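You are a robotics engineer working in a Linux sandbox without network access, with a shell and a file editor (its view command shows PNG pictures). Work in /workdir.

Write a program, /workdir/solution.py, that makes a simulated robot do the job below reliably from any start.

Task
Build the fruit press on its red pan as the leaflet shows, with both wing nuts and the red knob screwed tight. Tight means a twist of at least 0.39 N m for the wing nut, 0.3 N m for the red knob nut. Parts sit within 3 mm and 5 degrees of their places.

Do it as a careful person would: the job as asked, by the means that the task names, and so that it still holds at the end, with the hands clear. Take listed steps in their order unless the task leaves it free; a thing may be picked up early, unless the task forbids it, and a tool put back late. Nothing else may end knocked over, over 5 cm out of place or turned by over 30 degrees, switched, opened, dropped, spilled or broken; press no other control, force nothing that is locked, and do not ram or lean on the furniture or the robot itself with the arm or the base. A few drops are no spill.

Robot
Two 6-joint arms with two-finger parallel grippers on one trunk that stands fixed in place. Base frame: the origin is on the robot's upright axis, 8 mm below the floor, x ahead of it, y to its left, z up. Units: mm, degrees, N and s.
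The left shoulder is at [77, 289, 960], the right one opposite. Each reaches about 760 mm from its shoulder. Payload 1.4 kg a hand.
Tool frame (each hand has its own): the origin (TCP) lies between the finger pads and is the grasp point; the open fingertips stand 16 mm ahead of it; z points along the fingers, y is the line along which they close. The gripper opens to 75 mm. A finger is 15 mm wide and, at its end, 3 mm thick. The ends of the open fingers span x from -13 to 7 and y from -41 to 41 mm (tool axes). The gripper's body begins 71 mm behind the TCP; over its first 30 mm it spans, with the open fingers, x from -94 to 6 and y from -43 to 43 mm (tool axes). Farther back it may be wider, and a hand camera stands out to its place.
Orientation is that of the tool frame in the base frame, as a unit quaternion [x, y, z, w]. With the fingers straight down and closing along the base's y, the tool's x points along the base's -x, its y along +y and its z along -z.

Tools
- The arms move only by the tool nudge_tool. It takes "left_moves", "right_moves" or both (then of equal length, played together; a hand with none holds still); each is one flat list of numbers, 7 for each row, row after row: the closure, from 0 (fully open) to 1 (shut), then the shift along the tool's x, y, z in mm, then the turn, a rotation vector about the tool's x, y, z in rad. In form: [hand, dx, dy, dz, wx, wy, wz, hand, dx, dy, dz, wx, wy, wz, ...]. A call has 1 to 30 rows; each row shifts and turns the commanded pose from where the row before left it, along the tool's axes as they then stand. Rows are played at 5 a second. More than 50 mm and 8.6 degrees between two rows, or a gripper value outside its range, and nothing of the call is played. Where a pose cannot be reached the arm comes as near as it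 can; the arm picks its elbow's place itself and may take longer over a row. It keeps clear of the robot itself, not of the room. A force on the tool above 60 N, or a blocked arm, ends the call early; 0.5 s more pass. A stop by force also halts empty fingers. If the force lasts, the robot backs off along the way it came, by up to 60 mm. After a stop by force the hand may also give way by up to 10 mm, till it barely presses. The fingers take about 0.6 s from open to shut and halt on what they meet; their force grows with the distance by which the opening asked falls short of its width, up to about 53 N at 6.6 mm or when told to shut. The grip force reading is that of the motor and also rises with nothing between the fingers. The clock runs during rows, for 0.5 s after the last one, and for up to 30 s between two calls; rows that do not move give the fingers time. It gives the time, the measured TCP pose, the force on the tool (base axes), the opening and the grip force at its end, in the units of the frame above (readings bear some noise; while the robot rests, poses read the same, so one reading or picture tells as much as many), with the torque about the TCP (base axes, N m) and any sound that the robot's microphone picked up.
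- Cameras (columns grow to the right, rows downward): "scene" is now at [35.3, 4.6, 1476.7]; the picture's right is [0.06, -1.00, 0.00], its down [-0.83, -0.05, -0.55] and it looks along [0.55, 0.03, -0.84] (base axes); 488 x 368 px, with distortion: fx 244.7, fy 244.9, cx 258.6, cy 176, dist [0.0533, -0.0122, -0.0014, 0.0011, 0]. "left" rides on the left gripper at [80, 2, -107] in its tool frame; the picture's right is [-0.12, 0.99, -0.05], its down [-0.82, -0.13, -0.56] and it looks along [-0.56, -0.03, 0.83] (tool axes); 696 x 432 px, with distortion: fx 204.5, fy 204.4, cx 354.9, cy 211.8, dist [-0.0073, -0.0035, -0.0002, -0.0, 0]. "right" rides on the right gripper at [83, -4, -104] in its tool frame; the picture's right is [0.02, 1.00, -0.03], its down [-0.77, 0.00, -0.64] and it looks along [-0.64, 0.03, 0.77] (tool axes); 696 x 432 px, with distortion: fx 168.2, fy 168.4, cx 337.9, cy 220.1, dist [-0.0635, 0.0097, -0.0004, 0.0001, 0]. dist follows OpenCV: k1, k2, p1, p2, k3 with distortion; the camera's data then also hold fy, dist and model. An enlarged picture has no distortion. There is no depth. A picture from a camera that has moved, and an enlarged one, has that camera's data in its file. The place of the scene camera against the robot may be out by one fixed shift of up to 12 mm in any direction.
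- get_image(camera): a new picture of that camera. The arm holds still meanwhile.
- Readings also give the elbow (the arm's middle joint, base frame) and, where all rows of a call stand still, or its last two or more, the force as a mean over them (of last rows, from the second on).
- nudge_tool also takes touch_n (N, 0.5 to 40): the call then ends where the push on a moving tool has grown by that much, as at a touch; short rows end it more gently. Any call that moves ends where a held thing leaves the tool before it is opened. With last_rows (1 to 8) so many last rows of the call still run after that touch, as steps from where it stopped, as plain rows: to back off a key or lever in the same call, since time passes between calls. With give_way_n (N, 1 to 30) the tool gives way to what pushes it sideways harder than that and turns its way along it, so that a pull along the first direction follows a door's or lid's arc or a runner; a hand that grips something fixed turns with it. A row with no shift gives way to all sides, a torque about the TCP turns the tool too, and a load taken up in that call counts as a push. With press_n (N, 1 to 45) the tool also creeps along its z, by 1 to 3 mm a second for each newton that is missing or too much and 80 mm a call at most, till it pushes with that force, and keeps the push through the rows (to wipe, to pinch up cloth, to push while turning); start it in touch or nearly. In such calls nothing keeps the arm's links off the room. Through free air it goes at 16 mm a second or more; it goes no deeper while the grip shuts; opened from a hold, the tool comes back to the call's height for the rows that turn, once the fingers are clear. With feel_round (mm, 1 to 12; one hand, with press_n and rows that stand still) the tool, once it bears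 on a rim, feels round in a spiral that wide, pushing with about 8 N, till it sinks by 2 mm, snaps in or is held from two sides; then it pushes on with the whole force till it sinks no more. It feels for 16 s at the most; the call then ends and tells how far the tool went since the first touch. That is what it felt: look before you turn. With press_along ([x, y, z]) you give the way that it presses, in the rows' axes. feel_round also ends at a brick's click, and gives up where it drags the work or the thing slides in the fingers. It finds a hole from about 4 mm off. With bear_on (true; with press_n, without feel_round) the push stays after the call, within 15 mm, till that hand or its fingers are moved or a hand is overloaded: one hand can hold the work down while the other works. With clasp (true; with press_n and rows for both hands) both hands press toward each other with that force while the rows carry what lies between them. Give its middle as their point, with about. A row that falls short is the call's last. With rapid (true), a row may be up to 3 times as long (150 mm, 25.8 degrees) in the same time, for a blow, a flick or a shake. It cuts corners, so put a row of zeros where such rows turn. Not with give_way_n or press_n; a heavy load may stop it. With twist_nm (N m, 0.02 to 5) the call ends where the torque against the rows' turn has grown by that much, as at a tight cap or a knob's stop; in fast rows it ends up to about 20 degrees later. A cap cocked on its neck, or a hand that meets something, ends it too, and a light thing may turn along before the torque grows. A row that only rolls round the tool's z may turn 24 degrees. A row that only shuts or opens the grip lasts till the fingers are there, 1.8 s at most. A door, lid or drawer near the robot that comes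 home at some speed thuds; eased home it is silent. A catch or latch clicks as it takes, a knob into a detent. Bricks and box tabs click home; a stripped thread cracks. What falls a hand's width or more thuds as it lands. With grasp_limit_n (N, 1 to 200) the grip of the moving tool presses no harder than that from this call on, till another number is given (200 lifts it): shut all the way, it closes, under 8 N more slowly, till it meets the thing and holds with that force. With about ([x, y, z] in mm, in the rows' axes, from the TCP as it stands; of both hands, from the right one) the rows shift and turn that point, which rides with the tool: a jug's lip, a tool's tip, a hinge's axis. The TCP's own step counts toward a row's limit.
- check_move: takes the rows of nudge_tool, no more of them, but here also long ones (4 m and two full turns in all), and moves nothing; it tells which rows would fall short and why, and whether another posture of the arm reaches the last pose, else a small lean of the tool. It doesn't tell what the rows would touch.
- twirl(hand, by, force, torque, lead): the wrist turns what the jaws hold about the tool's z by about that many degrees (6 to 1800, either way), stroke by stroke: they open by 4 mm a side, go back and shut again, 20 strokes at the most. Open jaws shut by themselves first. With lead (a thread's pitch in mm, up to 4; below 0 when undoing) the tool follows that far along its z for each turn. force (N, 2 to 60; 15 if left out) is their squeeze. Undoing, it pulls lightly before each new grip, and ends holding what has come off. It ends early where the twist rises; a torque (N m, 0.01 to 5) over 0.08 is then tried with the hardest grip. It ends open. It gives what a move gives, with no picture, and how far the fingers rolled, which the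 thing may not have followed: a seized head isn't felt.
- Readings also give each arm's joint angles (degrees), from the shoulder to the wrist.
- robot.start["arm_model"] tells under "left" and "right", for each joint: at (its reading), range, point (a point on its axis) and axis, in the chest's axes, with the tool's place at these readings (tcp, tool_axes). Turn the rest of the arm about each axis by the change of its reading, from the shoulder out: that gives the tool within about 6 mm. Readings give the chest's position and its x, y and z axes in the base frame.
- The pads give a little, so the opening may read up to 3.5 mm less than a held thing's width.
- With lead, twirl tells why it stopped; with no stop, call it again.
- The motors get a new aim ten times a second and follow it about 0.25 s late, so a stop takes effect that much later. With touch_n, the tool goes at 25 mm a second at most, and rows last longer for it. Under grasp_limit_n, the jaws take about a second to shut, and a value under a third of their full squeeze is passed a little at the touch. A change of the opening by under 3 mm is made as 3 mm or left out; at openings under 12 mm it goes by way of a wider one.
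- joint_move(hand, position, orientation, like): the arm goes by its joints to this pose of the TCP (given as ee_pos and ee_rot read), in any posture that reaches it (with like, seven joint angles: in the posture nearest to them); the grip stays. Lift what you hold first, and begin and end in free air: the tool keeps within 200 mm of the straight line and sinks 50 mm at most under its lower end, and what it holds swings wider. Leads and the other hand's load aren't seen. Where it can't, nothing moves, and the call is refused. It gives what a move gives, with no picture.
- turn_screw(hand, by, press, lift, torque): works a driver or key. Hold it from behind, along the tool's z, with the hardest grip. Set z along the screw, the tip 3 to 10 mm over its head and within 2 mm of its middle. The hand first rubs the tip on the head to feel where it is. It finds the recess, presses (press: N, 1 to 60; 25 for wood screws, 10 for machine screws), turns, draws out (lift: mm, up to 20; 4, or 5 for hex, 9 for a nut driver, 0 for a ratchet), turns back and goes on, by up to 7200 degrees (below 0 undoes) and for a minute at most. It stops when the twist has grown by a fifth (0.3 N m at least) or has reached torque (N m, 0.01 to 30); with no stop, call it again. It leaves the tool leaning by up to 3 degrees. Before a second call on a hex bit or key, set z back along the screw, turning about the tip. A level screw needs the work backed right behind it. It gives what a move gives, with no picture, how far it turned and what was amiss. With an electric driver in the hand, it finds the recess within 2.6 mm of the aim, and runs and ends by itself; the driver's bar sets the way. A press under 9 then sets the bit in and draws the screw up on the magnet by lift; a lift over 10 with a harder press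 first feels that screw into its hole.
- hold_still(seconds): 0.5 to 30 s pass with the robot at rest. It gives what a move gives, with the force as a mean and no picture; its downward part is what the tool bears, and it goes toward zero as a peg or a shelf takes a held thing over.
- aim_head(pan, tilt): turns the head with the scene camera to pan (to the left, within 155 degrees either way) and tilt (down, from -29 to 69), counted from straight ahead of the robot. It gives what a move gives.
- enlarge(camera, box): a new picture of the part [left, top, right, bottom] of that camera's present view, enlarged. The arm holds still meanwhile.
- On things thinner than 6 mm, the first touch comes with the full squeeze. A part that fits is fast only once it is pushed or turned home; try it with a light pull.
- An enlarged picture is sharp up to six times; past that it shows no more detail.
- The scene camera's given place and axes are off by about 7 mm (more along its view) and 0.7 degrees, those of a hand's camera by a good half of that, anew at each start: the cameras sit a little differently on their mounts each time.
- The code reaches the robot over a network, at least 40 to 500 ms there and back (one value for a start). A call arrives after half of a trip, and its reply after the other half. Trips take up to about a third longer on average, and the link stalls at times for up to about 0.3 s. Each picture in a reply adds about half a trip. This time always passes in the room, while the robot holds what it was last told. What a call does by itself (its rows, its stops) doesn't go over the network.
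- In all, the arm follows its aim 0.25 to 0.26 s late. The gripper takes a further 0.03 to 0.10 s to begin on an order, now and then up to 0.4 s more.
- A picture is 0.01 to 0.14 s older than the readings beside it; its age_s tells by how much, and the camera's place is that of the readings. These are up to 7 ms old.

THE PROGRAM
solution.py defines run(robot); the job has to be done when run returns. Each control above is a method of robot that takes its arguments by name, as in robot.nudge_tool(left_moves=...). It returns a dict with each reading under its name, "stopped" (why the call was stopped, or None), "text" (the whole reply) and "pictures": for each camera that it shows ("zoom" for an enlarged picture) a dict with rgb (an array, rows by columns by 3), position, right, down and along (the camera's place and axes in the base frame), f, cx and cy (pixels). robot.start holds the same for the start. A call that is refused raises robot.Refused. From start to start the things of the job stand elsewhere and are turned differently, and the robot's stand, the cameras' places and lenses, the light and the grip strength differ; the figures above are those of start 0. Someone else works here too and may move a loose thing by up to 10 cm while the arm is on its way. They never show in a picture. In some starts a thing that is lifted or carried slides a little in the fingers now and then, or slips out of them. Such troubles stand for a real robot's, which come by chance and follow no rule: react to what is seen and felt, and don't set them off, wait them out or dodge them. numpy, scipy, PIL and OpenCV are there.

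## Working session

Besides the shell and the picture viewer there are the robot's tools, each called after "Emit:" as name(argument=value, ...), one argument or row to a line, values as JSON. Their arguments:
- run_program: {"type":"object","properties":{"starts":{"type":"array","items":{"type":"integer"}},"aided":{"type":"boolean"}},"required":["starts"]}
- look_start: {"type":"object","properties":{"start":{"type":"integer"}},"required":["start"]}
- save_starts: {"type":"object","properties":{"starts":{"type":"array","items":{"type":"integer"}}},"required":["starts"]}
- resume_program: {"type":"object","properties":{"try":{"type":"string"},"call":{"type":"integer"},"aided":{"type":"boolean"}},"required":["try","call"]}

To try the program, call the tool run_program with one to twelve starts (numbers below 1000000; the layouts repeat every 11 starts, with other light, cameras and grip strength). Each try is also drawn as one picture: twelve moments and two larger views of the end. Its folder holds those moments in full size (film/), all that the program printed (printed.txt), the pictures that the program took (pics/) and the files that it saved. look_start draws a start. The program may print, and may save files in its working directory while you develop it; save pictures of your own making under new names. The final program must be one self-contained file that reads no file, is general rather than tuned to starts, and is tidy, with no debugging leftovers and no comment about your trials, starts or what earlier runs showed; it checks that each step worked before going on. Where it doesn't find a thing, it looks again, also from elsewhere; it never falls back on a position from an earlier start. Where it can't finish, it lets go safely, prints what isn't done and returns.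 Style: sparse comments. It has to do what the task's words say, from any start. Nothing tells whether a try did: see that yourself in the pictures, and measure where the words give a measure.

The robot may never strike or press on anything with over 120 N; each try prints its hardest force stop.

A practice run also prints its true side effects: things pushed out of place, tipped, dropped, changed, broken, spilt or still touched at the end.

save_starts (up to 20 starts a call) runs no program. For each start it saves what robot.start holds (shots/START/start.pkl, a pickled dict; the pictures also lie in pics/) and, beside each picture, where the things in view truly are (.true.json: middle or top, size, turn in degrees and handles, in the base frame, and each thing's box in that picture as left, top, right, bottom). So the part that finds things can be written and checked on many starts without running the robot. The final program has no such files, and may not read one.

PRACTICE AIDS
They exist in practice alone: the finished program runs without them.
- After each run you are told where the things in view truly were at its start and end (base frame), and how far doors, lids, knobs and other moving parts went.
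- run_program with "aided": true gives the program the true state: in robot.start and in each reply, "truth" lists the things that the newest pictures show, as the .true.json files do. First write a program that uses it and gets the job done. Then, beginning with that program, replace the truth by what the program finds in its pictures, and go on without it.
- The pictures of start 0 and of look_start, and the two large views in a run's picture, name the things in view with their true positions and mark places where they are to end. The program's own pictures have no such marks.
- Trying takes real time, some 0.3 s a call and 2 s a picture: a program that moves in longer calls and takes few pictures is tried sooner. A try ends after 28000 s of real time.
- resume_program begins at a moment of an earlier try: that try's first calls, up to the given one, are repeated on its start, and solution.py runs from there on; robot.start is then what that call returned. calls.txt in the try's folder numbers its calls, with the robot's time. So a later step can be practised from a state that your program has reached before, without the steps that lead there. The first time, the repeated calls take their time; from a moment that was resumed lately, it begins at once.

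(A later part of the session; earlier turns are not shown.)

View /workdir/runs/047_start62/film.png

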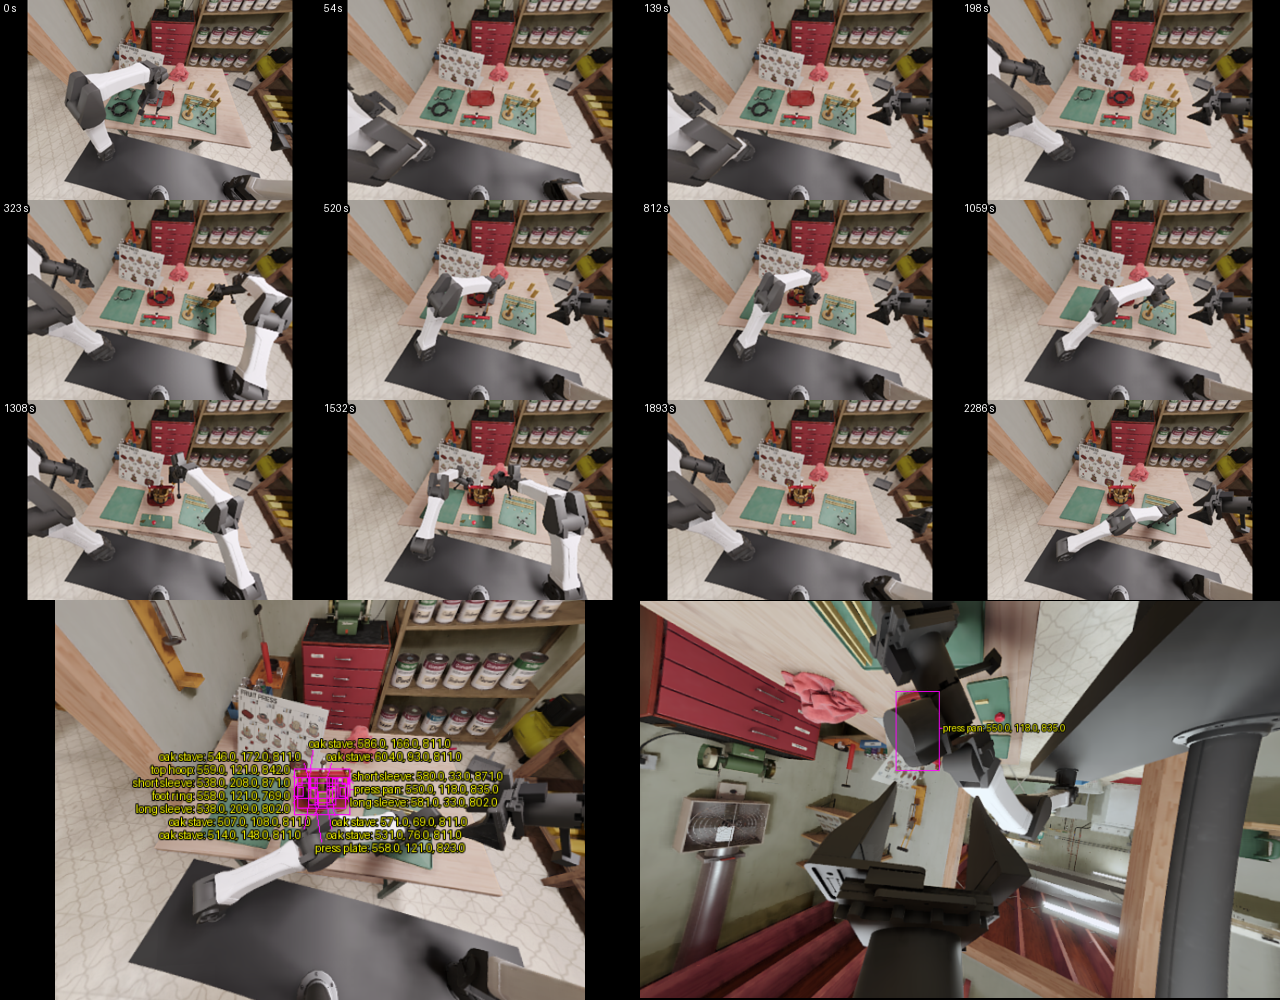

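```bash
cd /workdir; ls runs/047_start62; tail -60 runs/047_start62/calls.txt | cut -c1-220; ls runs/047_start62/pics | tail -40
```

```text
calls.txt
film
film.png
pics
printed.txt
solution.py
1072 2012.6 s enlarge
1073 2012.9 s enlarge
1074 2014.0 s enlarge
1075 2017.6 s enlarge
1076 2017.9 s enlarge
1077 2028.7 s nudge_tool
1078 2028.9 s enlarge
1079 2039.2 s nudge_tool
1080 2039.4 s enlarge
1081 2046.3 s enlarge
1082 2046.6 s enlarge
1083 2056.9 s nudge_tool
1084 2057.1 s enlarge
1085 2067.9 s nudge_tool
1086 2068.1 s enlarge
1087 2075.7 s enlarge
1088 2076.0 s enlarge
1089 2089.8 s nudge_tool
1090 2089.9 s enlarge
1091 2102.3 s nudge_tool
1092 2102.4 s enlarge
1093 2110.7 s enlarge
1094 2111.0 s enlarge
1095 2118.7 s nudge_tool
1096 2120.0 s nudge_tool
1097 2122.2 s nudge_tool
1098 2122.3 s enlarge
1099 2130.8 s nudge_tool
1100 2131.0 s enlarge
1101 2147.7 s nudge_tool
1102 2148.8 s nudge_tool
1103 2154.8 s nudge_tool
1104 2154.9 s enlarge
1105 2167.8 s nudge_tool
1106 2168.1 s enlarge
1107 2177.2 s enlarge
1108 2177.5 s enlarge
1109 2190.6 s nudge_tool
1110 2190.8 s enlarge
1111 2203.2 s nudge_tool
1112 2203.4 s enlarge
1113 2212.8 s enlarge
1114 2221.5 s nudge_tool
1115 2222.6 s nudge_tool
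1116 2225.4 s nudge_tool
1117 2225.7 s enlarge
1118 2234.9 s nudge_tool
1119 2235.2 s enlarge
1120 2268.1 s nudge_tool
1121 2269.2 s nudge_tool
1122 2270.7 s nudge_tool
1123 2276.3 s nudge_tool
1124 2276.5 s enlarge
1125 2276.8 s enlarge
1126 2277.1 s enlarge
1127 2277.4 s enlarge
1128 2279.7 s nudge_tool
1129 2281.6 s nudge_tool
1130 2284.8 s nudge_tool
1131 2285.8 s nudge_tool
896_zoom.json
896_zoom.png
897_zoom.json
897_zoom.png
898_zoom.json
898_zoom.png
910_zoom.json
910_zoom.png
911_zoom.json
911_zoom.png
912_zoom.json
912_zoom.png
923_zoom.json
923_zoom.png
924_zoom.json
924_zoom.png
941_zoom.json
941_zoom.png
942_zoom.json
942_zoom.png
957_zoom.json
957_zoom.png
958_zoom.json
958_zoom.png
966_zoom.json
966_zoom.png
967_zoom.json
967_zoom.png
970_zoom.json
970_zoom.png
971_zoom.json
971_zoom.png
990_zoom.json
990_zoom.png
991_zoom.json
991_zoom.png
998_zoom.json
998_zoom.png
999_zoom.json
999_zoom.png
```

```bash
cd /workdir && cat src/plan.py
```

```text
CELL, CORNER, CELLS = 1.5, np.array([-90.0, -750.0]), np.array([720, 1000])
MARGINS = [1.5, 3, 4.5, 7.5, 12, 18, 30, 42]
CRAMP = np.array([12, 5, 2.2, 0.7, 0])
PAD = np.array([-0.75, 0, 9.1])
LEDGE, DETOUR, GAPE, RIM_GAPE, ELBOW_ROOM = 16.0, 4.0, 16.0, 22.0, 35.0
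WALL = np.array([-110, 610, 0])
TILTS, LEANS, AZIMUTHS = (np.radians(np.arange(*span)) for span in [(-30, 91, 7.5), (0, 90, 7.5), (0, 360, 5)])


class Relief:
    """The heights of everything on the table and of the wall beyond its left end, widened by each of the margins."""

    def __init__(self, world, but=None, bare=None, more=()):
        heights, ledges = (np.full(CELLS, world.table + z, np.float32) for z in (TRAY, LEDGE))
        if bare is not None:
            corners = apply(bare, but.shape.corners)
            middle, radius = cv2.minEnclosingCircle(self.cells(corners)[:, ::-1].astype(np.float32))
            for ground in heights, ledges:
                cv2.circle(ground, np.int32(middle), int(radius + 22 / CELL), corners[:, 2].min(), -1)
        for point in world.clutter[np.argsort(world.clutter[:, 2])]:
            cv2.circle(heights, self.cells(point)[::-1], int(14 / CELL), point[2] + 4, -1)
        for shape, place in [(PLINTH, world.plinth), *world.blocks(but), *more]:
            for solid in shape.solids:
                self.stamp(heights, solid, place)
        x, y = self.cells(world.pan.home[:3, 3] + WALL)
        heights[x:, y:], self.maps = 2000, []
        for step in np.diff([0, *MARGINS]) / CELL:
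            disc = norm(np.moveaxis(np.mgrid[-step:step + 1, -step:step + 1], 0, -1)) < step + 0.3
            heights = cv2.dilate(heights, disc.astype(np.uint8))
            self.maps.append(heights.ravel())
            heights = np.maximum(heights, ledges)

    @staticmethod
    def cells(points):
        return np.clip(((points[..., :2] - CORNER) / CELL + 0.5).astype(np.int32), 0, CELLS - 1)

    def stamp(self, heights, solid, place):
        cells = self.cells(apply(place, solid.corners))
        window = tuple(slice(a, b + 1) for a, b in zip(cells.min(axis=0), cells.max(axis=0)))
        planes = solid.planes @ inv(place)
        rise = np.where(np.abs(planes[:, 2]) < 1e-4, 1e-4, planes[:, 2])
        z = (0.4 - (np.moveaxis(np.mgrid[window], 0, -1) * CELL + CORNER) @ planes[:, :2].T - planes[:, 3]) / rise
        top, bottom = z[..., rise > 0].min(axis=-1), z[..., rise < 0].max(axis=-1)
        heights[window] = np.maximum(heights[window], np.where(top > bottom, top - 0.4, 0))

    def excess(self, points, levels):
        """For each level of margin, how far each set of points must rise to be clear."""
        cells = self.cells(points) @ [CELLS[1], 1]
        return np.array([(self.maps[level][cells] - points[..., 2]).max(axis=-1) for level in levels])

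    def lift(self, arm, tools, points, levels):
        """The same for tool poses, with points that ride on the tool, and with the arm."""
        placed = points @ np.swapaxes(tools[:, :3, :3], 1, 2) + tools[:, None, :3, 3]
        for_links = np.max(self.excess(arm.links(tools), [-2, -1]) + [[44], [30]], axis=0)
        return np.maximum(self.excess(placed, levels) + 1.5, for_links)


def ajar(width):
    return max(width + 6, 12.5)


def headroom(thing, tool):
    """How far the tool has to rise for its fingers to be above a part."""
    return thing.corners()[:, 2].max() - apply(tool, PAD)[2] + 20


class Grasp(NamedTuple):
    """The tool in the part's frame once the jaws have shut, and before that, as they may turn the part."""
    tool: np.ndarray
    width: float
    approach: np.ndarray
    opening: float
    cost: float


class Hold(NamedTuple):
    """Where to pinch a part: the height of the fingertips, the width there, and the hand's azimuth in degrees."""
    low: float
    width: float
    cost: float = 0.0
    azimuth: float = 0.0
    at: tuple = (0, 0)
    twist: float = 0.0


def band_holds(radius, width, depths):
    return [Hold(low, width, cost + abs(along) / 10, flat + side, turned([radius, along, 0], np.radians(flat))[:2])
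            for flat in (45, 90, 135) for side in (-90, 90) for along in (-9, 0, 9) for low, cost in depths]


def stave_holds(low, cost):
    return ([Hold(low, 11, cost + abs(x) / 8, at=(x, 0)) for x in (-7, 0, 7)] +
            [Hold(low, 11, cost + 1 + abs(twist) / 7, twist=twist) for twist in (-36, -24, -12, 12, 24, 36)] +
            [Hold(low, 31.6, cost + 0.5, 90)])


HOLDS = {
    "ring": band_holds(52.2, 17.6, [(4, 0)]),
    "hoop": band_holds(60.55, 2.7, [(6, 0), (8, 0.7)]),
    "stave": stave_holds(72, 0) + stave_holds(80, 1) + [Hold(84, 11, 3), Hold(84, 31.6, 3, 90), Hold(68, 31.6, 4, 90, (0, -5.5))],
    "long sleeve": [Hold(40, 17.5), Hold(47, 17.5, 0.7), Hold(32, 17.5, 4, at=(-2.5, 0))],
    "short sleeve": [Hold(21, 17.5), Hold(28, 17.5, 0.7), Hold(21, 17.5, 4, at=(-2.5, 0))],
    "plate": [Hold(100, 20.4), Hold(106, 20.4, 1), Hold(80, 20.4, 4)],
    "beam": [Hold(70, 11), Hold(70, 11, 0, 90), Hold(5, 31.4, 1)],
    "nut": [Hold(3, 18.8, abs(skew) / 9, skew) for skew in (-17, 0, 17)] +
           [Hold(3, 18.8, 4 + twist / 8, 19 * way, twist=twist * way) for twist in (12, 24, 36) for way in (-1, 1)] +
           [Hold(10, 42, 3 + (skew / 11) ** 4, 90 + skew) for skew in (-24, -18, -12, 0, 12, 18, 24)],
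    "handle": [Hold(2.6, 8.2, 0, azimuth, (24, 0)) for azimuth in (0, 180)],
    "knob": [Hold(5, 29.5)],
}
SPAN = {"nut": 42.0, "knob": 29.5}
# For each way in which a part may lie: its width, and where along its axis to pinch it.
WAISTS = {"stave": [(31.6, (46, 66, 83)), (11, (46, 66, 83))], "long sleeve": [(17.5, (30, 50))],
          "short sleeve": [(17.5, (21, 32))], "plate": [(20.4, (50, 80, 108))], "beam": [(14.4, (35, 50))],
          "nut": [(42, (18,))] * 2, "knob": [(29.5, (12.6,))] * 2}


def grasp_at(hold, tilt, size):
    axes = leaning(np.radians(hold.azimuth), tilt)
    pad = np.r_[hold.at, hold.low] * size + UP * 6.4 * (np.cos(tilt) + abs(np.sin(tilt)))
    tool, width = pose(pad - axes @ PAD, axes), hold.width * size
    return Grasp(tool, width, upright([0, 0, 0], np.radians(hold.twist)) @ tool,
                 max(width + 11, 16) + 0.5 * abs(hold.twist), hold.cost + 1.5 * tilt ** 2)


def lying_holds(attitude, width, heights):
    return [Hold(max(z - 7, 1.8), width, 2 + abs(twist) / 5, azimuth, (x, y), twist)
            for x, y, z in apply(attitude, np.outer(heights, UP)) for azimuth in (-90, 90) for twist in (-36, -18, 0, 18, 36)]


def grasps(holds, shape, size, palm, attitude=np.eye(4)):
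    """The grasps in which only the pads meet the part."""
    for hold, tilt in itertools.product(holds, TILTS):
        grasp = grasp_at(hold, tilt, size)
        grasp = grasp._replace(tool=inv(attitude) @ grasp.tool, approach=inv(attitude) @ grasp.approach)
        shut, wide = [min(shape.distance(apply(at, finger.skin)).min() for finger, at in jaws(tool, width))
                      for tool, width in ((grasp.tool, grasp.width), (grasp.approach, grasp.opening))]
        if shut > -0.8 and wide > 0.5 and shape.distance(apply(grasp.tool, palm.skin)).min() > 5:
            yield grasp._replace(cost=grasp.cost + 4 * max(0, -shut) + 0.7 * max(0, 3.5 - wide))


def twins(kind, shape):
    """The turns that leave a part looking the same."""
    count = SYMMETRY.get(kind, 24)
    spins = upright([0, 0, 0], np.arange(count) * 2 * np.pi / count)
    if kind in REVERSIBLE:
        return np.vstack([spins, spins @ pose(UP * shape.corners[:, 2].max(), rot_x(np.pi))])
    return spins


def rate(arm, relief, tools, opening, rise, drop=0.0):
    """What it costs to come straight down by rise to each tool pose, and how far above it to let go."""
    cost, short = np.full(len(tools), np.inf), np.zeros(len(tools))
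    margin = np.minimum(arm.margin(tools), arm.margin(raised(tools, rise)) + 3)
    usable = np.flatnonzero((margin > 3) & (tools[:, 2, 2] < 0.1) & (np.abs(tools[:, 2, 1]) < 0.3))
    points = arm.skin(opening)
    for some in np.array_split(usable, len(usable) // 100 + 1):
        lift = relief.lift(arm, tools[some], points, range(len(CRAMP))).clip(0)
        price = np.where(lift > drop, np.inf, CRAMP[:, None] + 3 * lift / (drop + 3))
        cost[some] = price.min(axis=0) + (18 - margin[some]).clip(0) ** 2 / 45
        short[some] = lift[price.argmin(axis=0), np.arange(len(some))]
    return cost, short


class Reach(NamedTuple):
    """For each of a list of grasps, the best way for an arm to hold a part at one place."""
    cost: np.ndarray
    part: np.ndarray
    short: np.ndarray


def reach(arm, relief, places, tools, openings, rise, drop=0.0):
    tools, openings = np.array(tools), np.array(openings)
    best = Reach(np.zeros(len(tools)), np.zeros(tools.shape), np.zeros(len(tools)))
    for opening in np.unique(openings):
        some = np.flatnonzero(openings == opening)
        rated = rate(arm, relief, (places @ tools[some, None]).reshape(-1, 4, 4), opening, rise, drop)
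        cost, short = np.reshape(rated, (2, len(some), -1))
        pick = np.arange(len(some)), cost.argmin(axis=1)
        best.cost[some], best.part[some], best.short[some] = cost[pick], places[pick[1]], short[pick]
    return best


class Move(NamedTuple):
    cost: float
    arm: Arm
    thing: Thing
    grasp: Grasp
    source: np.ndarray
    target: np.ndarray
    short: float


class Planner:
    """Chooses arm, grasp and part for one kind of part."""

    def __init__(self, rig, world, kind):
        self.arms, self.world = list(rig.arms.values()), world
        self.grasps = list(grasps(HOLDS[kind], world.shapes[kind], world.size, self.arms[0].palm))
        self.twins, self.waists = twins(kind, world.shapes[kind]), zip(world.attitudes(kind)[1:], WAISTS.get(kind, ()))

    def allow_lying(self, thing):
        """Adds the grasps for a part that has fallen over."""
        size = self.world.size
        for attitude, waist in self.waists:
            holds = lying_holds(pose(attitude[:3, 3] / size, attitude[:3, :3]), *waist)
            self.grasps += grasps(holds, thing.shape, size, self.arms[0].palm, attitude)

    def picks(self, relief, place):
        """The jaws can turn a part only about the upright, and between the rails of a tray they would turn the tray too."""
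        approaches, tools = np.array([g.approach for g in self.grasps]), np.array([g.tool for g in self.grasps])
        picks = {arm: reach(arm, relief, place @ self.twins, approaches, [g.opening for g in self.grasps], 35)
                 for arm in self.arms}
        racked = any(norm(gap(place, thing.home)[:3]) < 10 for thing in self.world.of("stave")
                     if thing.home[2, 3] > self.world.table + TRAY / 2)
        for pick in picks.values():
            turn = (pick.part @ (tools - approaches))[:, :3, :3]
            pick.cost[:] += np.where(norm(turn[:, 2]) > 0.2, np.inf, 20 * racked * norm(turn[:, :, 1]))
        return picks

    def puts(self, relief, place, entry=20.0, drop=0.0):
        return {arm: reach(arm, relief, place @ self.twins, [g.tool for g in self.grasps],
                           [ajar(g.width) for g in self.grasps], entry + 15, drop) for arm in self.arms}

    def join(self, thing, picks, puts):
        total = np.array([picks[arm].cost + puts[arm].cost + [g.cost for g in self.grasps] for arm in self.arms])
        which, k = np.unravel_index(total.argmin(), total.shape)
        arm = self.arms[which]
        return Move(total.min() + self.world.doubt(thing.kind, thing.pose), arm, thing, self.grasps[k],
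                    picks[arm].part[k], puts[arm].part[k], puts[arm].short[k])

    def shun(self, grasp):
        """Makes a grasp that has failed, and those like it, dearer."""
        self.grasps = [g._replace(cost=g.cost + 2 * (norm(gap(g.approach, grasp.approach)[3:]) < 0.15)) for g in self.grasps]

    def next_move(self, things, seat):
        """The best move towards the seat, and whether it ends there or at a stop where the grasp is changed."""
        fallen = [thing for thing in things if tipped(thing.pose)]
        if fallen:
            self.allow_lying(fallen[0])
        puts = self.puts(Relief(self.world), self.world.pan.pose @ seat.place, seat.entry, seat.drop)
        picks = {thing: self.picks(Relief(self.world, thing, thing.pose), thing.pose) for thing in things}
        best = min((self.join(thing, picks[thing], puts) for thing in things), key=lambda move: move.cost)
        cost, direct = best.cost, True
        thing = min(things, key=lambda t: min((r.cost + [g.cost for g in self.grasps]).min() for r in picks[t].values()))
        for relief, place in stops(self.world, thing) if cost > DETOUR + 3 else ():
            first = self.join(thing, picks[thing], self.puts(relief, place))
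            total = first.cost + DETOUR
            if total < cost and (total := total + self.join(thing, self.picks(relief, place), puts).cost) < cost:
                best, cost, direct = first, total, False
        if np.isinf(cost) and thing in fallen:
            (cost, best), direct = self.lay_anew(thing, picks[thing], puts), False
        if np.isinf(cost):
            raise Trouble(f"no arm can bring a {seat.kind} to its place")
        return best, direct

    def lay_anew(self, thing, picks, puts):
        """The cost and the move that lay a fallen part down so that it can next be stood up or seated."""
        options = [(np.inf, None)]
        for relief, place in stops(self.world, thing, thing.pose[:3, :3]):
            first = self.join(thing, picks, self.puts(relief, place))
            if first.cost < options[0][0]:
                foot = pose(np.r_[place[:2, 3], apply(place, thing.shape.corners)[:, 2].min()])
                again, ends = self.picks(relief, place), [puts, self.puts(relief, foot @ pose(r=rot_z(yaw_of(place))))]
                options.append((first.cost + min(self.join(thing, again, end).cost for end in ends), first))
                options.sort(key=lambda option: option[0])
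        return options[0]

    def order(self, group):
        """The seats in an order that leaves room for the fingers: the reverse of taking the easiest out first."""
        world, order = self.world, []
        standing = {Thing(seat.kind, world.shapes[seat.kind], world.pan.pose @ seat.place): seat for seat in group}

        def effort(thing):
            relief = Relief(world, more=[(other.shape, other.pose) for other in standing if other is not thing])
            puts = self.puts(relief, thing.pose, standing[thing].entry, standing[thing].drop)
            return min((r.cost + [g.cost for g in self.grasps]).min() for r in puts.values())

        while standing:
            order.insert(0, standing.pop(min(standing, key=effort)))
        return order


class Sweep(NamedTuple):
    """A stroke on a nut: the tilt of the fingers, and the azimuths between which they swing."""
    cost: float
    tilt: float
    low: float
    high: float


def turning_grasp(kind, tilt, size):
    """On a wing nut the fingers reach equally far to both sides, so that both wings can bear on them."""
    return grasp_at(Hold(4.7, 18.8, at=(13 * tilt - 6.5, 0)) if kind == "nut" else Hold(6, 29.5), tilt, size)


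def turning_costs(arm, world, thing):
    """Tool poses on a nut, by tilt and azimuth, and what each costs."""
    relief, round_about = Relief(world, thing), upright((world.pan.pose @ thing.seat.place)[:3, 3], AZIMUTHS)
    tools = np.vstack([round_about @ turning_grasp(thing.kind, tilt, world.size).tool for tilt in LEANS])
    cost = rate(arm, relief, tools, SPAN[thing.kind] * world.size + GAPE, 30)[0] + 1.5 * LEANS.repeat(len(AZIMUTHS)) ** 2
    cost[np.isinf(rate(arm, relief, tools, turning_grasp(thing.kind, 0, world.size).width, 0)[0])] = np.inf
    return tools, cost


def best_sweep(costs, counts, starts=0.0, play=0.0):
    """The best stroke of so many notches; by azimuth, starts is the cost of beginning there and play the notches lost."""
    sweeps = []
    for count in counts:
        worst = np.max([np.roll(costs, k, axis=1) for k in range(count + 1)], axis=0)
        worst += starts + 70 / np.maximum(count - play, 0.3)
        tilt, high = np.unravel_index(worst.argmin(), worst.shape)
        sweeps.append(Sweep(worst.min(), LEANS[tilt], AZIMUTHS[high] - AZIMUTHS[count], AZIMUTHS[high]))
    return min(sweeps)


def free_sweep(costs, kind):
    return best_sweep(costs, (18, 36) if kind == "nut" else (10, 14, 18, 24, 30, 36))


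def firm_sweep(costs, kind, yaw):
    """A stroke for tightening; friction alone won't do for a wing nut, so its wings have to trail the fingers."""
    if kind != "nut":
        return best_sweep(costs, (6, 10))
    trail = (np.degrees(yaw - AZIMUTHS) + 15) % 180 - 15
    return best_sweep(costs, (3, 5, 7, 10, 14), np.interp(trail, [35, 60, 90, 100], [0, 4, 30, 200]), (25 - trail).clip(0) / 5)


def rim_grasps(size):
    """Tool poses in the pan's frame that pinch the straight parts of its rim."""
    spots = [upright([0, 0, 0], k * np.pi / 2) @ pose([out * size, along * size, 3.3], rot_y(lean))
             for k, (out, half) in enumerate([(114.3, 33), (76.5, 72)] * 2) for along in (-half, half) for lean in (0, 0.1, 0.2)]
    return np.vstack([spots @ grasp_at(Hold(0, 0, 0, side), tilt, size).tool
                      for side in (-90, 90) for tilt in np.radians(np.arange(-15, 58, 3))])


def share_out(rig, world, thing):
    """Which arm holds the pan by its rim and how, and what each pose on the nut then costs the other."""
    options, tools, at = [], world.pan.pose @ rim_grasps(world.size), (world.pan.pose @ thing.seat.place)[:3, 3]
    for holder, turner in itertools.permutations(rig.arms.values()):
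        cost = rate(holder, Relief(world), tools, RIM_GAPE, 35)[0] + 15 * np.abs(tools[:, 2, 1])
        cost -= norm((tools @ [0, 0, -100, 1])[:, :2] - at[:2]) / 40
        turning, effort = turning_costs(turner, world, thing)
        usable = np.isfinite(effort)
        while np.isfinite(cost.min()) and usable.any():
            k, total = cost.argmin(), effort.copy()
            balls = holder.balls(tools[k])
            room = np.minimum(turner.room(turning[usable], balls), turner.room(raised(turning[usable], 30), balls))
            total[usable] += np.where(room < ELBOW_ROOM, np.inf, (2 - room / ELBOW_ROOM).clip(0) * 2)
            total = total.reshape(len(LEANS), -1)
            firm = np.mean([firm_sweep(total, thing.kind, yaw).cost for yaw in turns(thing.kind, 15)])
            options.append((cost[k] + free_sweep(total, thing.kind).cost + firm, holder, inv(world.pan.pose) @ tools[k], total))
            cost[norm((tools - tools[k]) @ [0, 0, -100, 1]) < 15] = np.inf
    if not np.isfinite(min([option[0] for option in options], default=np.inf)):
        raise Trouble(f"the arms can't both hold the pan and turn the {thing.kind}")
    return min(options, key=lambda option: option[0])[1:]


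def stops(world, thing, axes=np.eye(3)):
    """Free places, well apart and near the pan, where a part could be left; each with the relief to judge it by."""
    corners, lying = thing.shape.corners @ axes.T, tipped(axes)
    attitude = pose(-np.r_[corners[:, :2].mean(axis=0) * lying, corners[:, 2].min()], axes)
    radius = norm(apply(attitude, thing.shape.corners)[:, :2]).max()
    footprint = np.vstack([polygon(r, 0, 16) for r in np.linspace(0, radius, 5)])
    spots = np.vstack([world.flats, world.clearings]) if radius < 30 or lying else world.clearings[:3 if radius < 60 else 2]
    spots = spots[np.argsort(norm(spots - world.pan.at * [0.8, 0.3, 1]))]
    crowded = Relief(world, thing).excess((spots * [1, 1, 0] + UP * (world.table + LEDGE + 1))[:, None] + footprint, [6])[0] > 0
    chosen = []
    for spot in spots[~crowded] if lying or thing.kind != "beam" else ():
        if len(chosen) < 7 and all(norm(spot - other) > 70 for other in chosen):
            chosen.append(spot)
            relief = Relief(world, thing, pose(spot) @ attitude)
            for yaw in turns(thing.kind, 30 if lying else 22.5, lying):
                yield relief, upright(spot, yaw) @ attitude


def refuge(world, move, grip):
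    """Where to leave a held part: at a free place or else where it was found, and upright if the arm can hold it so."""
    thing, grips = move.thing, [grip, move.grasp.tool]
    options = [(np.inf, move.source, move.grasp.tool)]
    for relief, place in itertools.chain(stops(world, thing), [(Relief(world, thing, thing.home), thing.home)]):
        best = reach(move.arm, relief, place @ twins(thing.kind, thing.shape), grips, [ajar(move.grasp.width)] * 2, 35, 3)
        options += zip(best.cost + [0, 12] + 5 * (place is thing.home), best.part, grips)
        if best.cost[0] < 3:
            break
    _, level, tool = min(options, key=lambda option: option[0])
    place = level @ tool @ inv(grip)
    return raised(place, apply(level, thing.shape.corners)[:, 2].min() - apply(place, thing.shape.corners)[:, 2].min())


def prod(rig, world, thing):
    """Which arm pushes a leaning stave upright with its shut fingertips, and from which tool pose to which."""
    top = thing.shape.corners[:, 2].max() * UP
    there = apply(world.pan.pose @ thing.seat.place, top)
    way = unit((there - apply(thing.pose, top)) * [1, 1, 0])
    axes = np.vstack([leaning(AZIMUTHS[::2], tilt) for tilt in TILTS[2:-3]])
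    fingers = np.vstack([apply(at, shape.skin) for shape, at in jaws(pose(-PAD), 0)]) @ np.swapaxes(axes, 1, 2)
    low = fingers[..., 2].min(axis=1)
    tip, ahead = [np.where(fingers[..., 2] < low[:, None] + depth, fingers @ way, -np.inf).max(axis=1) for depth in (4, 8)]
    middle = there - np.outer(ahead + 7, way) - np.outer(low + 8, UP)
    ends = np.vstack([pose(middle + aside * np.cross(UP, way), axes) @ pose(-PAD) for aside in (0, -11, 11)])
    starts, reliefs, arms = pose(-14 * way) @ ends, [Relief(world), Relief(world, thing)], list(rig.arms.values())
    costs = np.add.outer([0, 2, 2], ahead - tip).ravel() + [
        sum(rate(arm, relief, tools, 0, 25)[0] for relief, tools in zip(reliefs, (starts, ends))) for arm in arms]
    if np.isinf(costs.min()):
        raise Trouble("no arm can reach the stave that leans")
    which, k = np.unravel_index(costs.argmin(), costs.shape)
    return arms[which], starts[k], ends[k]


def drawn_in(arm, tools):
    """The nearest poses that the arm can reach."""
    q = arm.posture(tools)[0]
    q += np.outer((JOINT_LOW[2] + arm.offset[2] - q[:, 2]).clip(0), [0, -0.5, 1, -0.5, 0, 0])
    return arm.base @ fk(arm.hand, q.clip(JOINT_LOW + arm.offset, JOINT_HIGH + arm.offset))


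def route(arm, relief, balls, start, end, points):
    """Rows that go up from one tool pose, over everything, and down to another."""
    for level, aside in (5, 0), (4, 0), (3, 0), (3, 30), (3, -30), (2, 0), (2, 30), (2, -30):
        if rows := arch(arm, relief, balls, start, end, points, level, aside):
            return rows
    raise Trouble("there is no clear way for the arm")


def arch(arm, relief, balls, start, end, points, level, aside):
    columns, heights = [], np.arange(0, 330, 15)
    for tool in start, end:
        stack = drawn_in(arm, pose(np.outer(np.interp(heights, [30, 90], [0, aside]), [0, 1, 0])) @ raised(tool, heights))
        tight, free = relief.lift(arm, stack, points, [0, level])
        blocked = (tight > 0) & (norm(stack[:, :2, 3] - tool[:2, 3]) > 1.5)
        stack = stack[:np.argmax(np.r_[False, blocked[1:], True])]
        columns.append([stack[:k + 1] for k in np.flatnonzero(free[:len(stack)] < -1.5 * level)[::-1][::2]])
    detours = [(a, b, bow) for a, b in itertools.product(*columns) for bow in (0, 0.15, 0.3, 0.5)]
    along = np.linspace(0, 1, 45)[:, None]
    for up, down, bow in sorted(detours, key=lambda d: len(d[0]) + len(d[1]) + 20 * d[2]):
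        hump = np.array([0, -bow, bow / 3, 0, 0, 0])
        path = lambda a, b, s: a + s * (b - a) + 4 * s * (1 - s) * hump
        tools = arm.base @ fk(arm.hand, path(arm.posture(up[-1])[0], arm.posture(down[-1])[0], along))
        room = arm.room(np.vstack([up, tools, down]), balls)
        if (relief.lift(arm, tools, points, [level]).max() < -1.5 * level and
                room.min() > min(ELBOW_ROOM, room[0], room[-len(down)]) - 8):
            up, down = [np.array([arm.joints_for(tool) for tool in column]) for column in ([start, *up[1:]], [end, *down[1:]])]
            return arm.through(up) + arm.rows(functools.partial(path, up[-1], down[-1])) + arm.through(down[::-1])
    return None


def facing(arm, world, spots, azimuths, point):
    """Tool poses at the spots, and how badly the hand's camera sees the point from each."""
    tools = np.vstack([pose(spot, leaning(azimuths, tilt)) for spot in spots for tilt in np.radians([35, 43, 51, 59])])
    seen = unit((inv(tools) @ np.r_[point, 1])[:, :3] - arm.mount[:3, 3])
    cramped = Relief(world).lift(arm, tools, arm.skin(75)[::9], [6])[0] > -10
    return tools, norm(seen - unit([-0.35, 0, 1])) + (10 - arm.margin(tools)).clip(0) + 20 * cramped


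def lookout(arm, world, work=()):
    """A tool pose to one side, above everything, with a view of the press and clear of the other arm's way between two poses."""
    spots = [[x, np.clip(world.pan.at[1] - SIDE[arm.hand] * aside, -600, 600), world.table + 310]
             for x in (240, 290, 340) for aside in range(380, 700, 60)]
    tools, cost = facing(arm, world, spots, SIDE[arm.hand] * np.radians(np.arange(10, 90, 8)), world.pan.at + 90 * UP)
    cost += norm(tools[:, :3, 3] - world.pan.at) / 300
    if len(work):
        other = arm.other
        ends = other.posture(drawn_in(other, raised(np.array(work), 150)))[0]
        for tool in [work[0], *other.base @ fk(other.hand, np.linspace(*ends, 4))]:
            cost += (2 * ELBOW_ROOM - arm.room(tools, other.balls(tool))).clip(0) / 20
    return tools[cost.argmin()]


def vantage(arm, world, point, side):
    """A tool pose above everything, with a closer view of a point from one side."""
    x, y, _ = point - base_of(arm.hand)
    azimuths = np.arctan2(y, x) + side * np.linspace(0.2, 0.9, 6)
    spots = [np.maximum(point - turned([back, 0, -290], azimuths[3]), [200, -600, 0]) for back in range(0, 400, 50)]
    tools, cost = facing(arm, world, spots, azimuths, point)
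    return tools[cost.argmin()]


class Seat(NamedTuple):
    """Where a part belongs in the pan's frame, how far above that it enters, and from how high it may be let go."""
    kind: str
    place: np.ndarray
    entry: float
    drop: float


def seats(size):
    def seat(kind, x, z, top, drop, turn=0.0, yaw=0.0):
        return Seat(kind, upright([0, 0, 0], turn) @ upright([x * size, 0, z * size], yaw), (top - z) * size, drop)

    return [[seat("ring", 0, 0, ROD_TOP, 6)],
            [seat("stave", 52.2, 3, 16.3, 6, k * np.pi / 4, np.pi / 2) for k in range(8)],
            [seat("long sleeve", x, 10.6, ROD_TOP, 45) for x in (-ROD, ROD)],
            [seat("hoop", 0, 71.9, ROD_TOP, 23)],
            [seat("plate", 0, 0, 96, 3)],
            [seat("short sleeve", x, 89, ROD_TOP, 10) for x in (-ROD, ROD)],
            [seat("beam", 0, 132.4, ROD_TOP, 3)],
            [seat("nut", x, 146.4, ROD_TOP, 2) for x in (-ROD, ROD)],
            [seat("handle", 0, 200.7, 224.4, 2)],
            [seat("knob", 0, 213.1, 224.4, 2)]]
```

```bash
cd /workdir && cat dev/pic.py; awk '$1>=1020' runs/047_start62/calls.txt | awk '{printf "%s:%s:%s ", $1,$2,substr($4,1,3)}'; echo; ls runs/047_start62/pics | grep png | sed 's/_.*//' | sort -n | tail -70 | tr '\n' ' '; cat runs/047_start62/pics/999_zoom.json; cat dev/replay.py
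```

```text
import sys,glob,os; sys.path.insert(0,'/workdir/dev')
from util import *
def pics(run):
    calls=[int(l.split()[0]) for l in open(f'/workdir/runs/{run}/calls.txt') if 'enlarge' in l or 'get_image' in l]
    files=sorted(glob.glob(f'/workdir/runs/{run}/pics/*.png'),key=lambda p:int(p.split('/')[-1].split('_')[0]))[3:]
    return dict(zip(calls,files))
if __name__=='__main__':
    P=pics(sys.argv[1]); ims=[]
    for n in sys.argv[2:]:
        im=cv2.imread(P[int(n)])[...,::-1]; k=int(os.environ.get('SZ',600))/max(im.shape); ims.append(label(bright(cv2.resize(im,None,fx=k,fy=k)),n))
    sheet(ims,int(os.environ.get('COLS',2)))
1020:1939.7:enl 1021:1946.2:nud 1022:1947.3:nud 1023:1948.9:nud 1024:1955.5:nud 1025:1955.7:enl 1026:1956.0:enl 1027:1956.2:enl 1028:1956.5:enl 1029:1958.7:nud 1030:1960.6:nud 1031:1967.2:nud 1032:1968.7:nud 1033:1971.5:nud 1034:1972.6:nud 1035:1972.8:enl 1036:1973.1:enl 1037:1973.4:enl 1038:1973.7:enl 1039:1973.9:enl 1040:1974.2:enl 1041:1974.5:enl 1042:1974.8:enl 1043:1975.0:enl 1044:1975.3:enl 1045:1975.5:enl 1046:1975.8:enl 1047:1976.8:enl 1048:1983.2:nud 1049:1984.2:nud 1050:1985.7:nud 1051:1992.3:nud 1052:1992.6:enl 1053:1992.8:enl 1054:1993.1:enl 1055:1993.4:enl 1056:1995.6:nud 1057:1997.5:nud 1058:2004.2:nud 1059:2005.7:nud 1060:2008.5:nud 1061:2009.5:nud 1062:2009.8:enl 1063:2010.1:enl 1064:2010.4:enl 1065:2010.7:enl 1066:2011.0:enl 1067:2011.2:enl 1068:2011.5:enl 1069:2011.8:enl 1070:2012.0:enl 1071:2012.4:enl 1072:2012.6:enl 1073:2012.9:enl 1074:2014.0:enl 1075:2017.6:enl 1076:2017.9:enl 1077:2028.7:nud 1078:2028.9:enl 1079:2039.2:nud 1080:2039.4:enl 1081:2046.3:enl 1082:2046.6:enl 1083:2056.9:nud 1084:2057.1:enl 1085:2067.9:nud 1086:2068.1:enl 1087:2075.7:enl 1088:2076.0:enl 1089:2089.8:nud 1090:2089.9:enl 1091:2102.3:nud 1092:2102.4:enl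 1093:2110.7:enl 1094:2111.0:enl 1095:2118.7:nud 1096:2120.0:nud 1097:2122.2:nud 1098:2122.3:enl 1099:2130.8:nud 1100:2131.0:enl 1101:2147.7:nud 1102:2148.8:nud 1103:2154.8:nud 1104:2154.9:enl 1105:2167.8:nud 1106:2168.1:enl 1107:2177.2:enl 1108:2177.5:enl 1109:2190.6:nud 1110:2190.8:enl 1111:2203.2:nud 1112:2203.4:enl 1113:2212.8:enl 1114:2221.5:nud 1115:2222.6:nud 1116:2225.4:nud 1117:2225.7:enl 1118:2234.9:nud 1119:2235.2:enl 1120:2268.1:nud 1121:2269.2:nud 1122:2270.7:nud 1123:2276.3:nud 1124:2276.5:enl 1125:2276.8:enl 1126:2277.1:enl 1127:2277.4:enl 1128:2279.7:nud 1129:2281.6:nud 1130:2284.8:nud 1131:2285.8:nud 
1076 1077 1078 1079 1080 1081 1082 1087 1088 1089 1090 1097 1098 1099 1100 1101 1102 1103 1104 1105 1106 1107 1108 1109 1114 1115 1117 1118 1125 1126 1127 1128 1129 1130 1131 1132 1133 1134 1135 1136 1137 1138 1139 1141 1143 1144 1145 1147 1149 1150 1151 1153 1156 1157 1158 1162 1164 1168 1170 1171 1172 1174 1176 1177 1182 1184 1189 1190 1191 1192 {"position": [247.0, 572.8, 1088.7], "right": [0.5407, 0.8364, 0.0896], "down": [0.0508, -0.1389, 0.9891], "along": [0.8397, -0.5302, -0.1176], "f": 808.3, "cx": 714.3, "cy": 532.0, "age_s": 0.021}import os; os.environ['OPENBLAS_NUM_THREADS']='1'
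import sys,json,glob; sys.path.insert(0,'/workdir/dev')
from util import *
import lib
def pic(p): return json.load(open(p[:-4]+'.json'))|dict(rgb=cv2.imread(p)[...,::-1].copy())
def survey_data(run):
    """rig, shots, scene (uncalibrated) from the pictures of a run"""
    s=int(run.split('start')[1]); d=f'/workdir/runs/{run}/pics/'
    class R:
        start=pickle.load(open(f'/workdir/shots/{s}/start.pkl','rb')); Z=iter(sorted(glob.glob(d+'???_zoom.png')))
        def enlarge(self,**k): return dict(pictures=dict(zoom=pic(next(self.Z))))
    rig=Rig(R()); shots=[]
    for h,arm in rig.arms.items():
        last=mirrored(arm,PARK)[0]
        for p in sorted(glob.glob(d+f'???_{h}.png'))[1:12]:
            P=pic(p); q=ik(h,camera_pose(P)@inv(arm.mount))[0]; shots.append((arm,q,-PLAY*np.sign(q[0]-last),View.of(P,camera_pose(P)))); last=q[0]
        arm.q=arm.wish=mirrored(arm,PARK)
    w=World(); eyes=Eyes(rig,w)
    return rig,w,eyes,shots,eyes.overview()
def calibrated(run):
    f=f'/workdir/tmp/cal_{run}.pkl'
    rig,w,eyes,shots,scene=survey_data(run)
    if os.path.exists(f):
        D=pickle.load(open(f,'rb')); w.clutter=D['clutter']; rig.scene=scene.pose=D['poses'][-1]
        for s,p in zip(shots,D['poses']): s[3].pose=p
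        for h,a in rig.arms.items(): a.offset,a.base,a.mount=D[h]
    else:
        w.clutter=calibrate(rig,shots,scene)
        pickle.dump(dict(clutter=w.clutter,poses=[s[3].pose for s in shots]+[scene.pose])|{h:(a.offset,a.base,a.mount) for h,a in rig.arms.items()},open(f,'wb'))
    return rig,w,eyes,shots,scene
def views_of(w,shots,scene):
    for arm,_,_,view in shots:
        tool=view.pose@inv(arm.mount); view.blocks=jaws(tool,arm.width)+[(arm.palm,tool)]
    views=[scene]+[s[3] for s in shots]; w.find_plinth(views)
    for v in views: v.blocks.append((PLINTH,w.plinth))
    return views
def truth(s): return {t['name']:t for p in glob.glob(f'/workdir/shots/{s}/pics/*.true.json') for t in (lambda j: j if isinstance(j,list) else j['things'])(json.load(open(p)))}
```

```bash
cd /workdir && awk '$1>=900 && $1<1021' runs/047_start62/calls.txt | awk '{printf "%s:%d:%s ", $1,$2,substr($4,1,1)}'; echo; ls runs/047_start62/pics/*.png | wc -l; grep -c "enlarge\|get_image" runs/047_start62/calls.txt; tail -2 runs/047_start62/calls.txt
```

```text
900:1755:n 901:1760:n 902:1766:n 903:1770:n 904:1771:n 905:1773:n 906:1773:e 907:1773:e 908:1777:n 909:1781:n 910:1781:e 911:1781:e 912:1785:n 913:1787:n 914:1789:n 915:1790:n 916:1792:n 917:1793:n 918:1795:n 919:1796:n 920:1798:n 921:1799:n 922:1801:n 923:1802:n 924:1804:n 925:1805:n 926:1807:n 927:1809:n 928:1810:n 929:1810:e 930:1811:e 931:1815:n 932:1819:n 933:1820:n 934:1823:n 935:1827:n 936:1828:n 937:1829:e 938:1829:e 939:1829:e 940:1835:n 941:1836:n 942:1838:n 943:1844:n 944:1845:e 945:1845:e 946:1845:e 947:1846:e 948:1848:n 949:1850:n 950:1856:n 951:1857:n 952:1860:n 953:1861:n 954:1861:e 955:1862:e 956:1862:e 957:1862:e 958:1863:e 959:1863:e 960:1863:e 961:1863:e 962:1864:e 963:1864:e 964:1864:e 965:1864:e 966:1866:e 967:1872:n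 968:1873:n 969:1874:n 970:1881:n 971:1881:e 972:1881:e 973:1882:e 974:1882:e 975:1884:n 976:1886:n 977:1893:n 978:1894:n 979:1897:n 980:1898:n 981:1898:e 982:1898:e 983:1899:e 984:1899:e 985:1899:e 986:1900:e 987:1900:e 988:1900:e 989:1901:e 990:1901:e 991:1901:e 992:1901:e 993:1902:e 994:1908:n 995:1909:n 996:1911:n 997:1918:n 998:1918:e 999:1918:e 1000:1918:e 1001:1919:e 1002:1921:n 1003:1923:n 1004:1929:n 1005:1931:n 1006:1934:n 1007:1935:n 1008:1935:e 1009:1935:e 1010:1936:e 1011:1936:e 1012:1936:e 1013:1936:e 1014:1937:e 1015:1937:e 1016:1937:e 1017:1937:e 1018:1938:e 1019:1938:e 1020:1939:e 
473
470
1130 2284.8 s nudge_tool
1131 2285.8 s nudge_tool
```

```bash
cd /workdir && COLS=3 SZ=520 python3 dev/pic.py 047_start62 944 945 946 947 971 972 1052 1053 1124 1125 1126 1127; ls runs/047_start62/film
```

```text
00_0s.png
01_54s.png
02_139s.png
03_198s.png
04_323s.png
05_520s.png
06_812s.png
07_1059s.png
08_1308s.png
09_1532s.png
10_1893s.png
11_2286s.png
```

View /workdir/tmp/a.png

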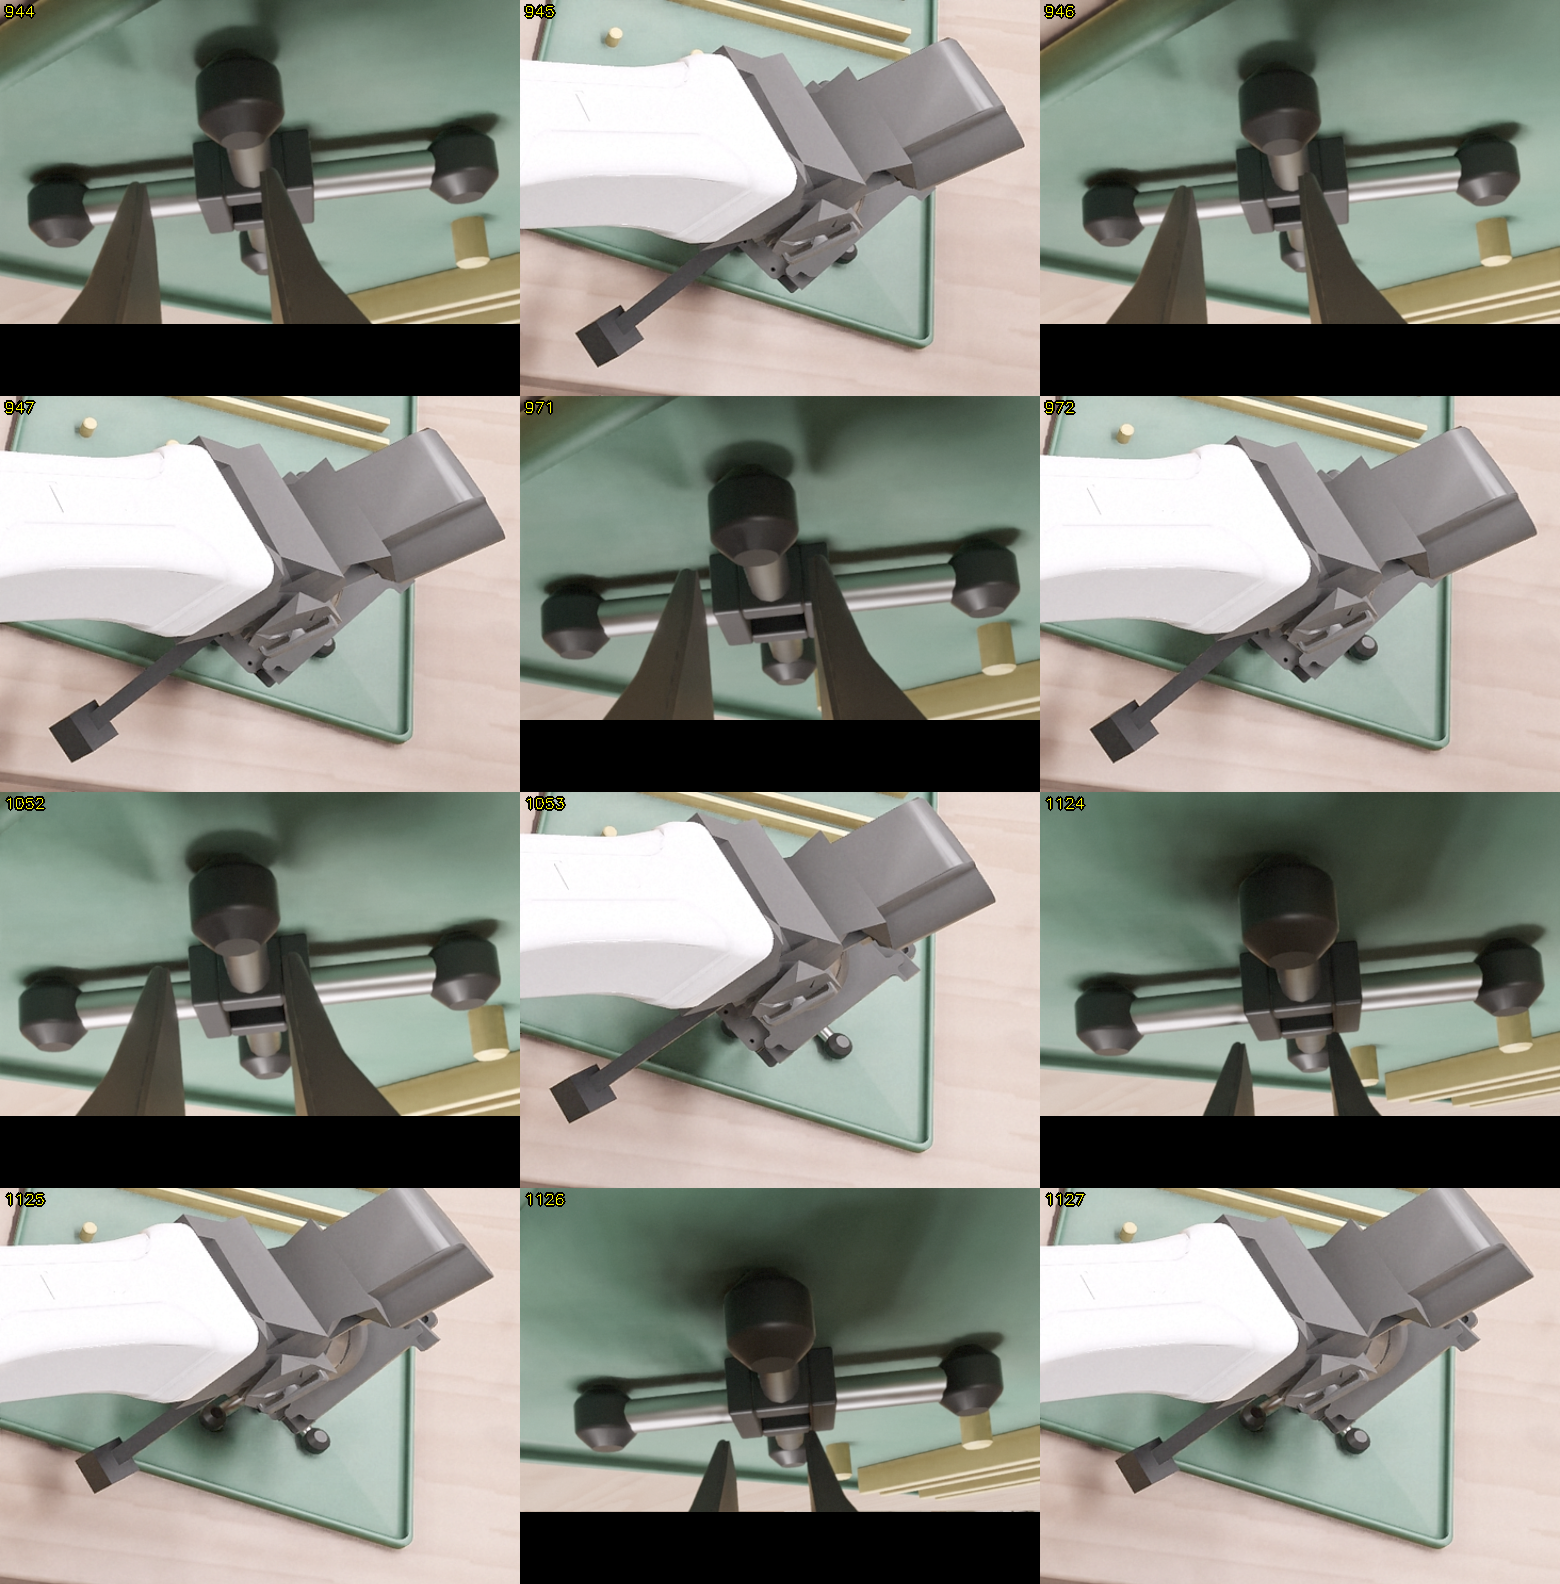

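Emit:
save_starts(
  starts=[62],
)

```text
shots/62: start.pkl, pics/000_scene.true.json, pics/000_right.true.json, pics/000_left.true.json
```

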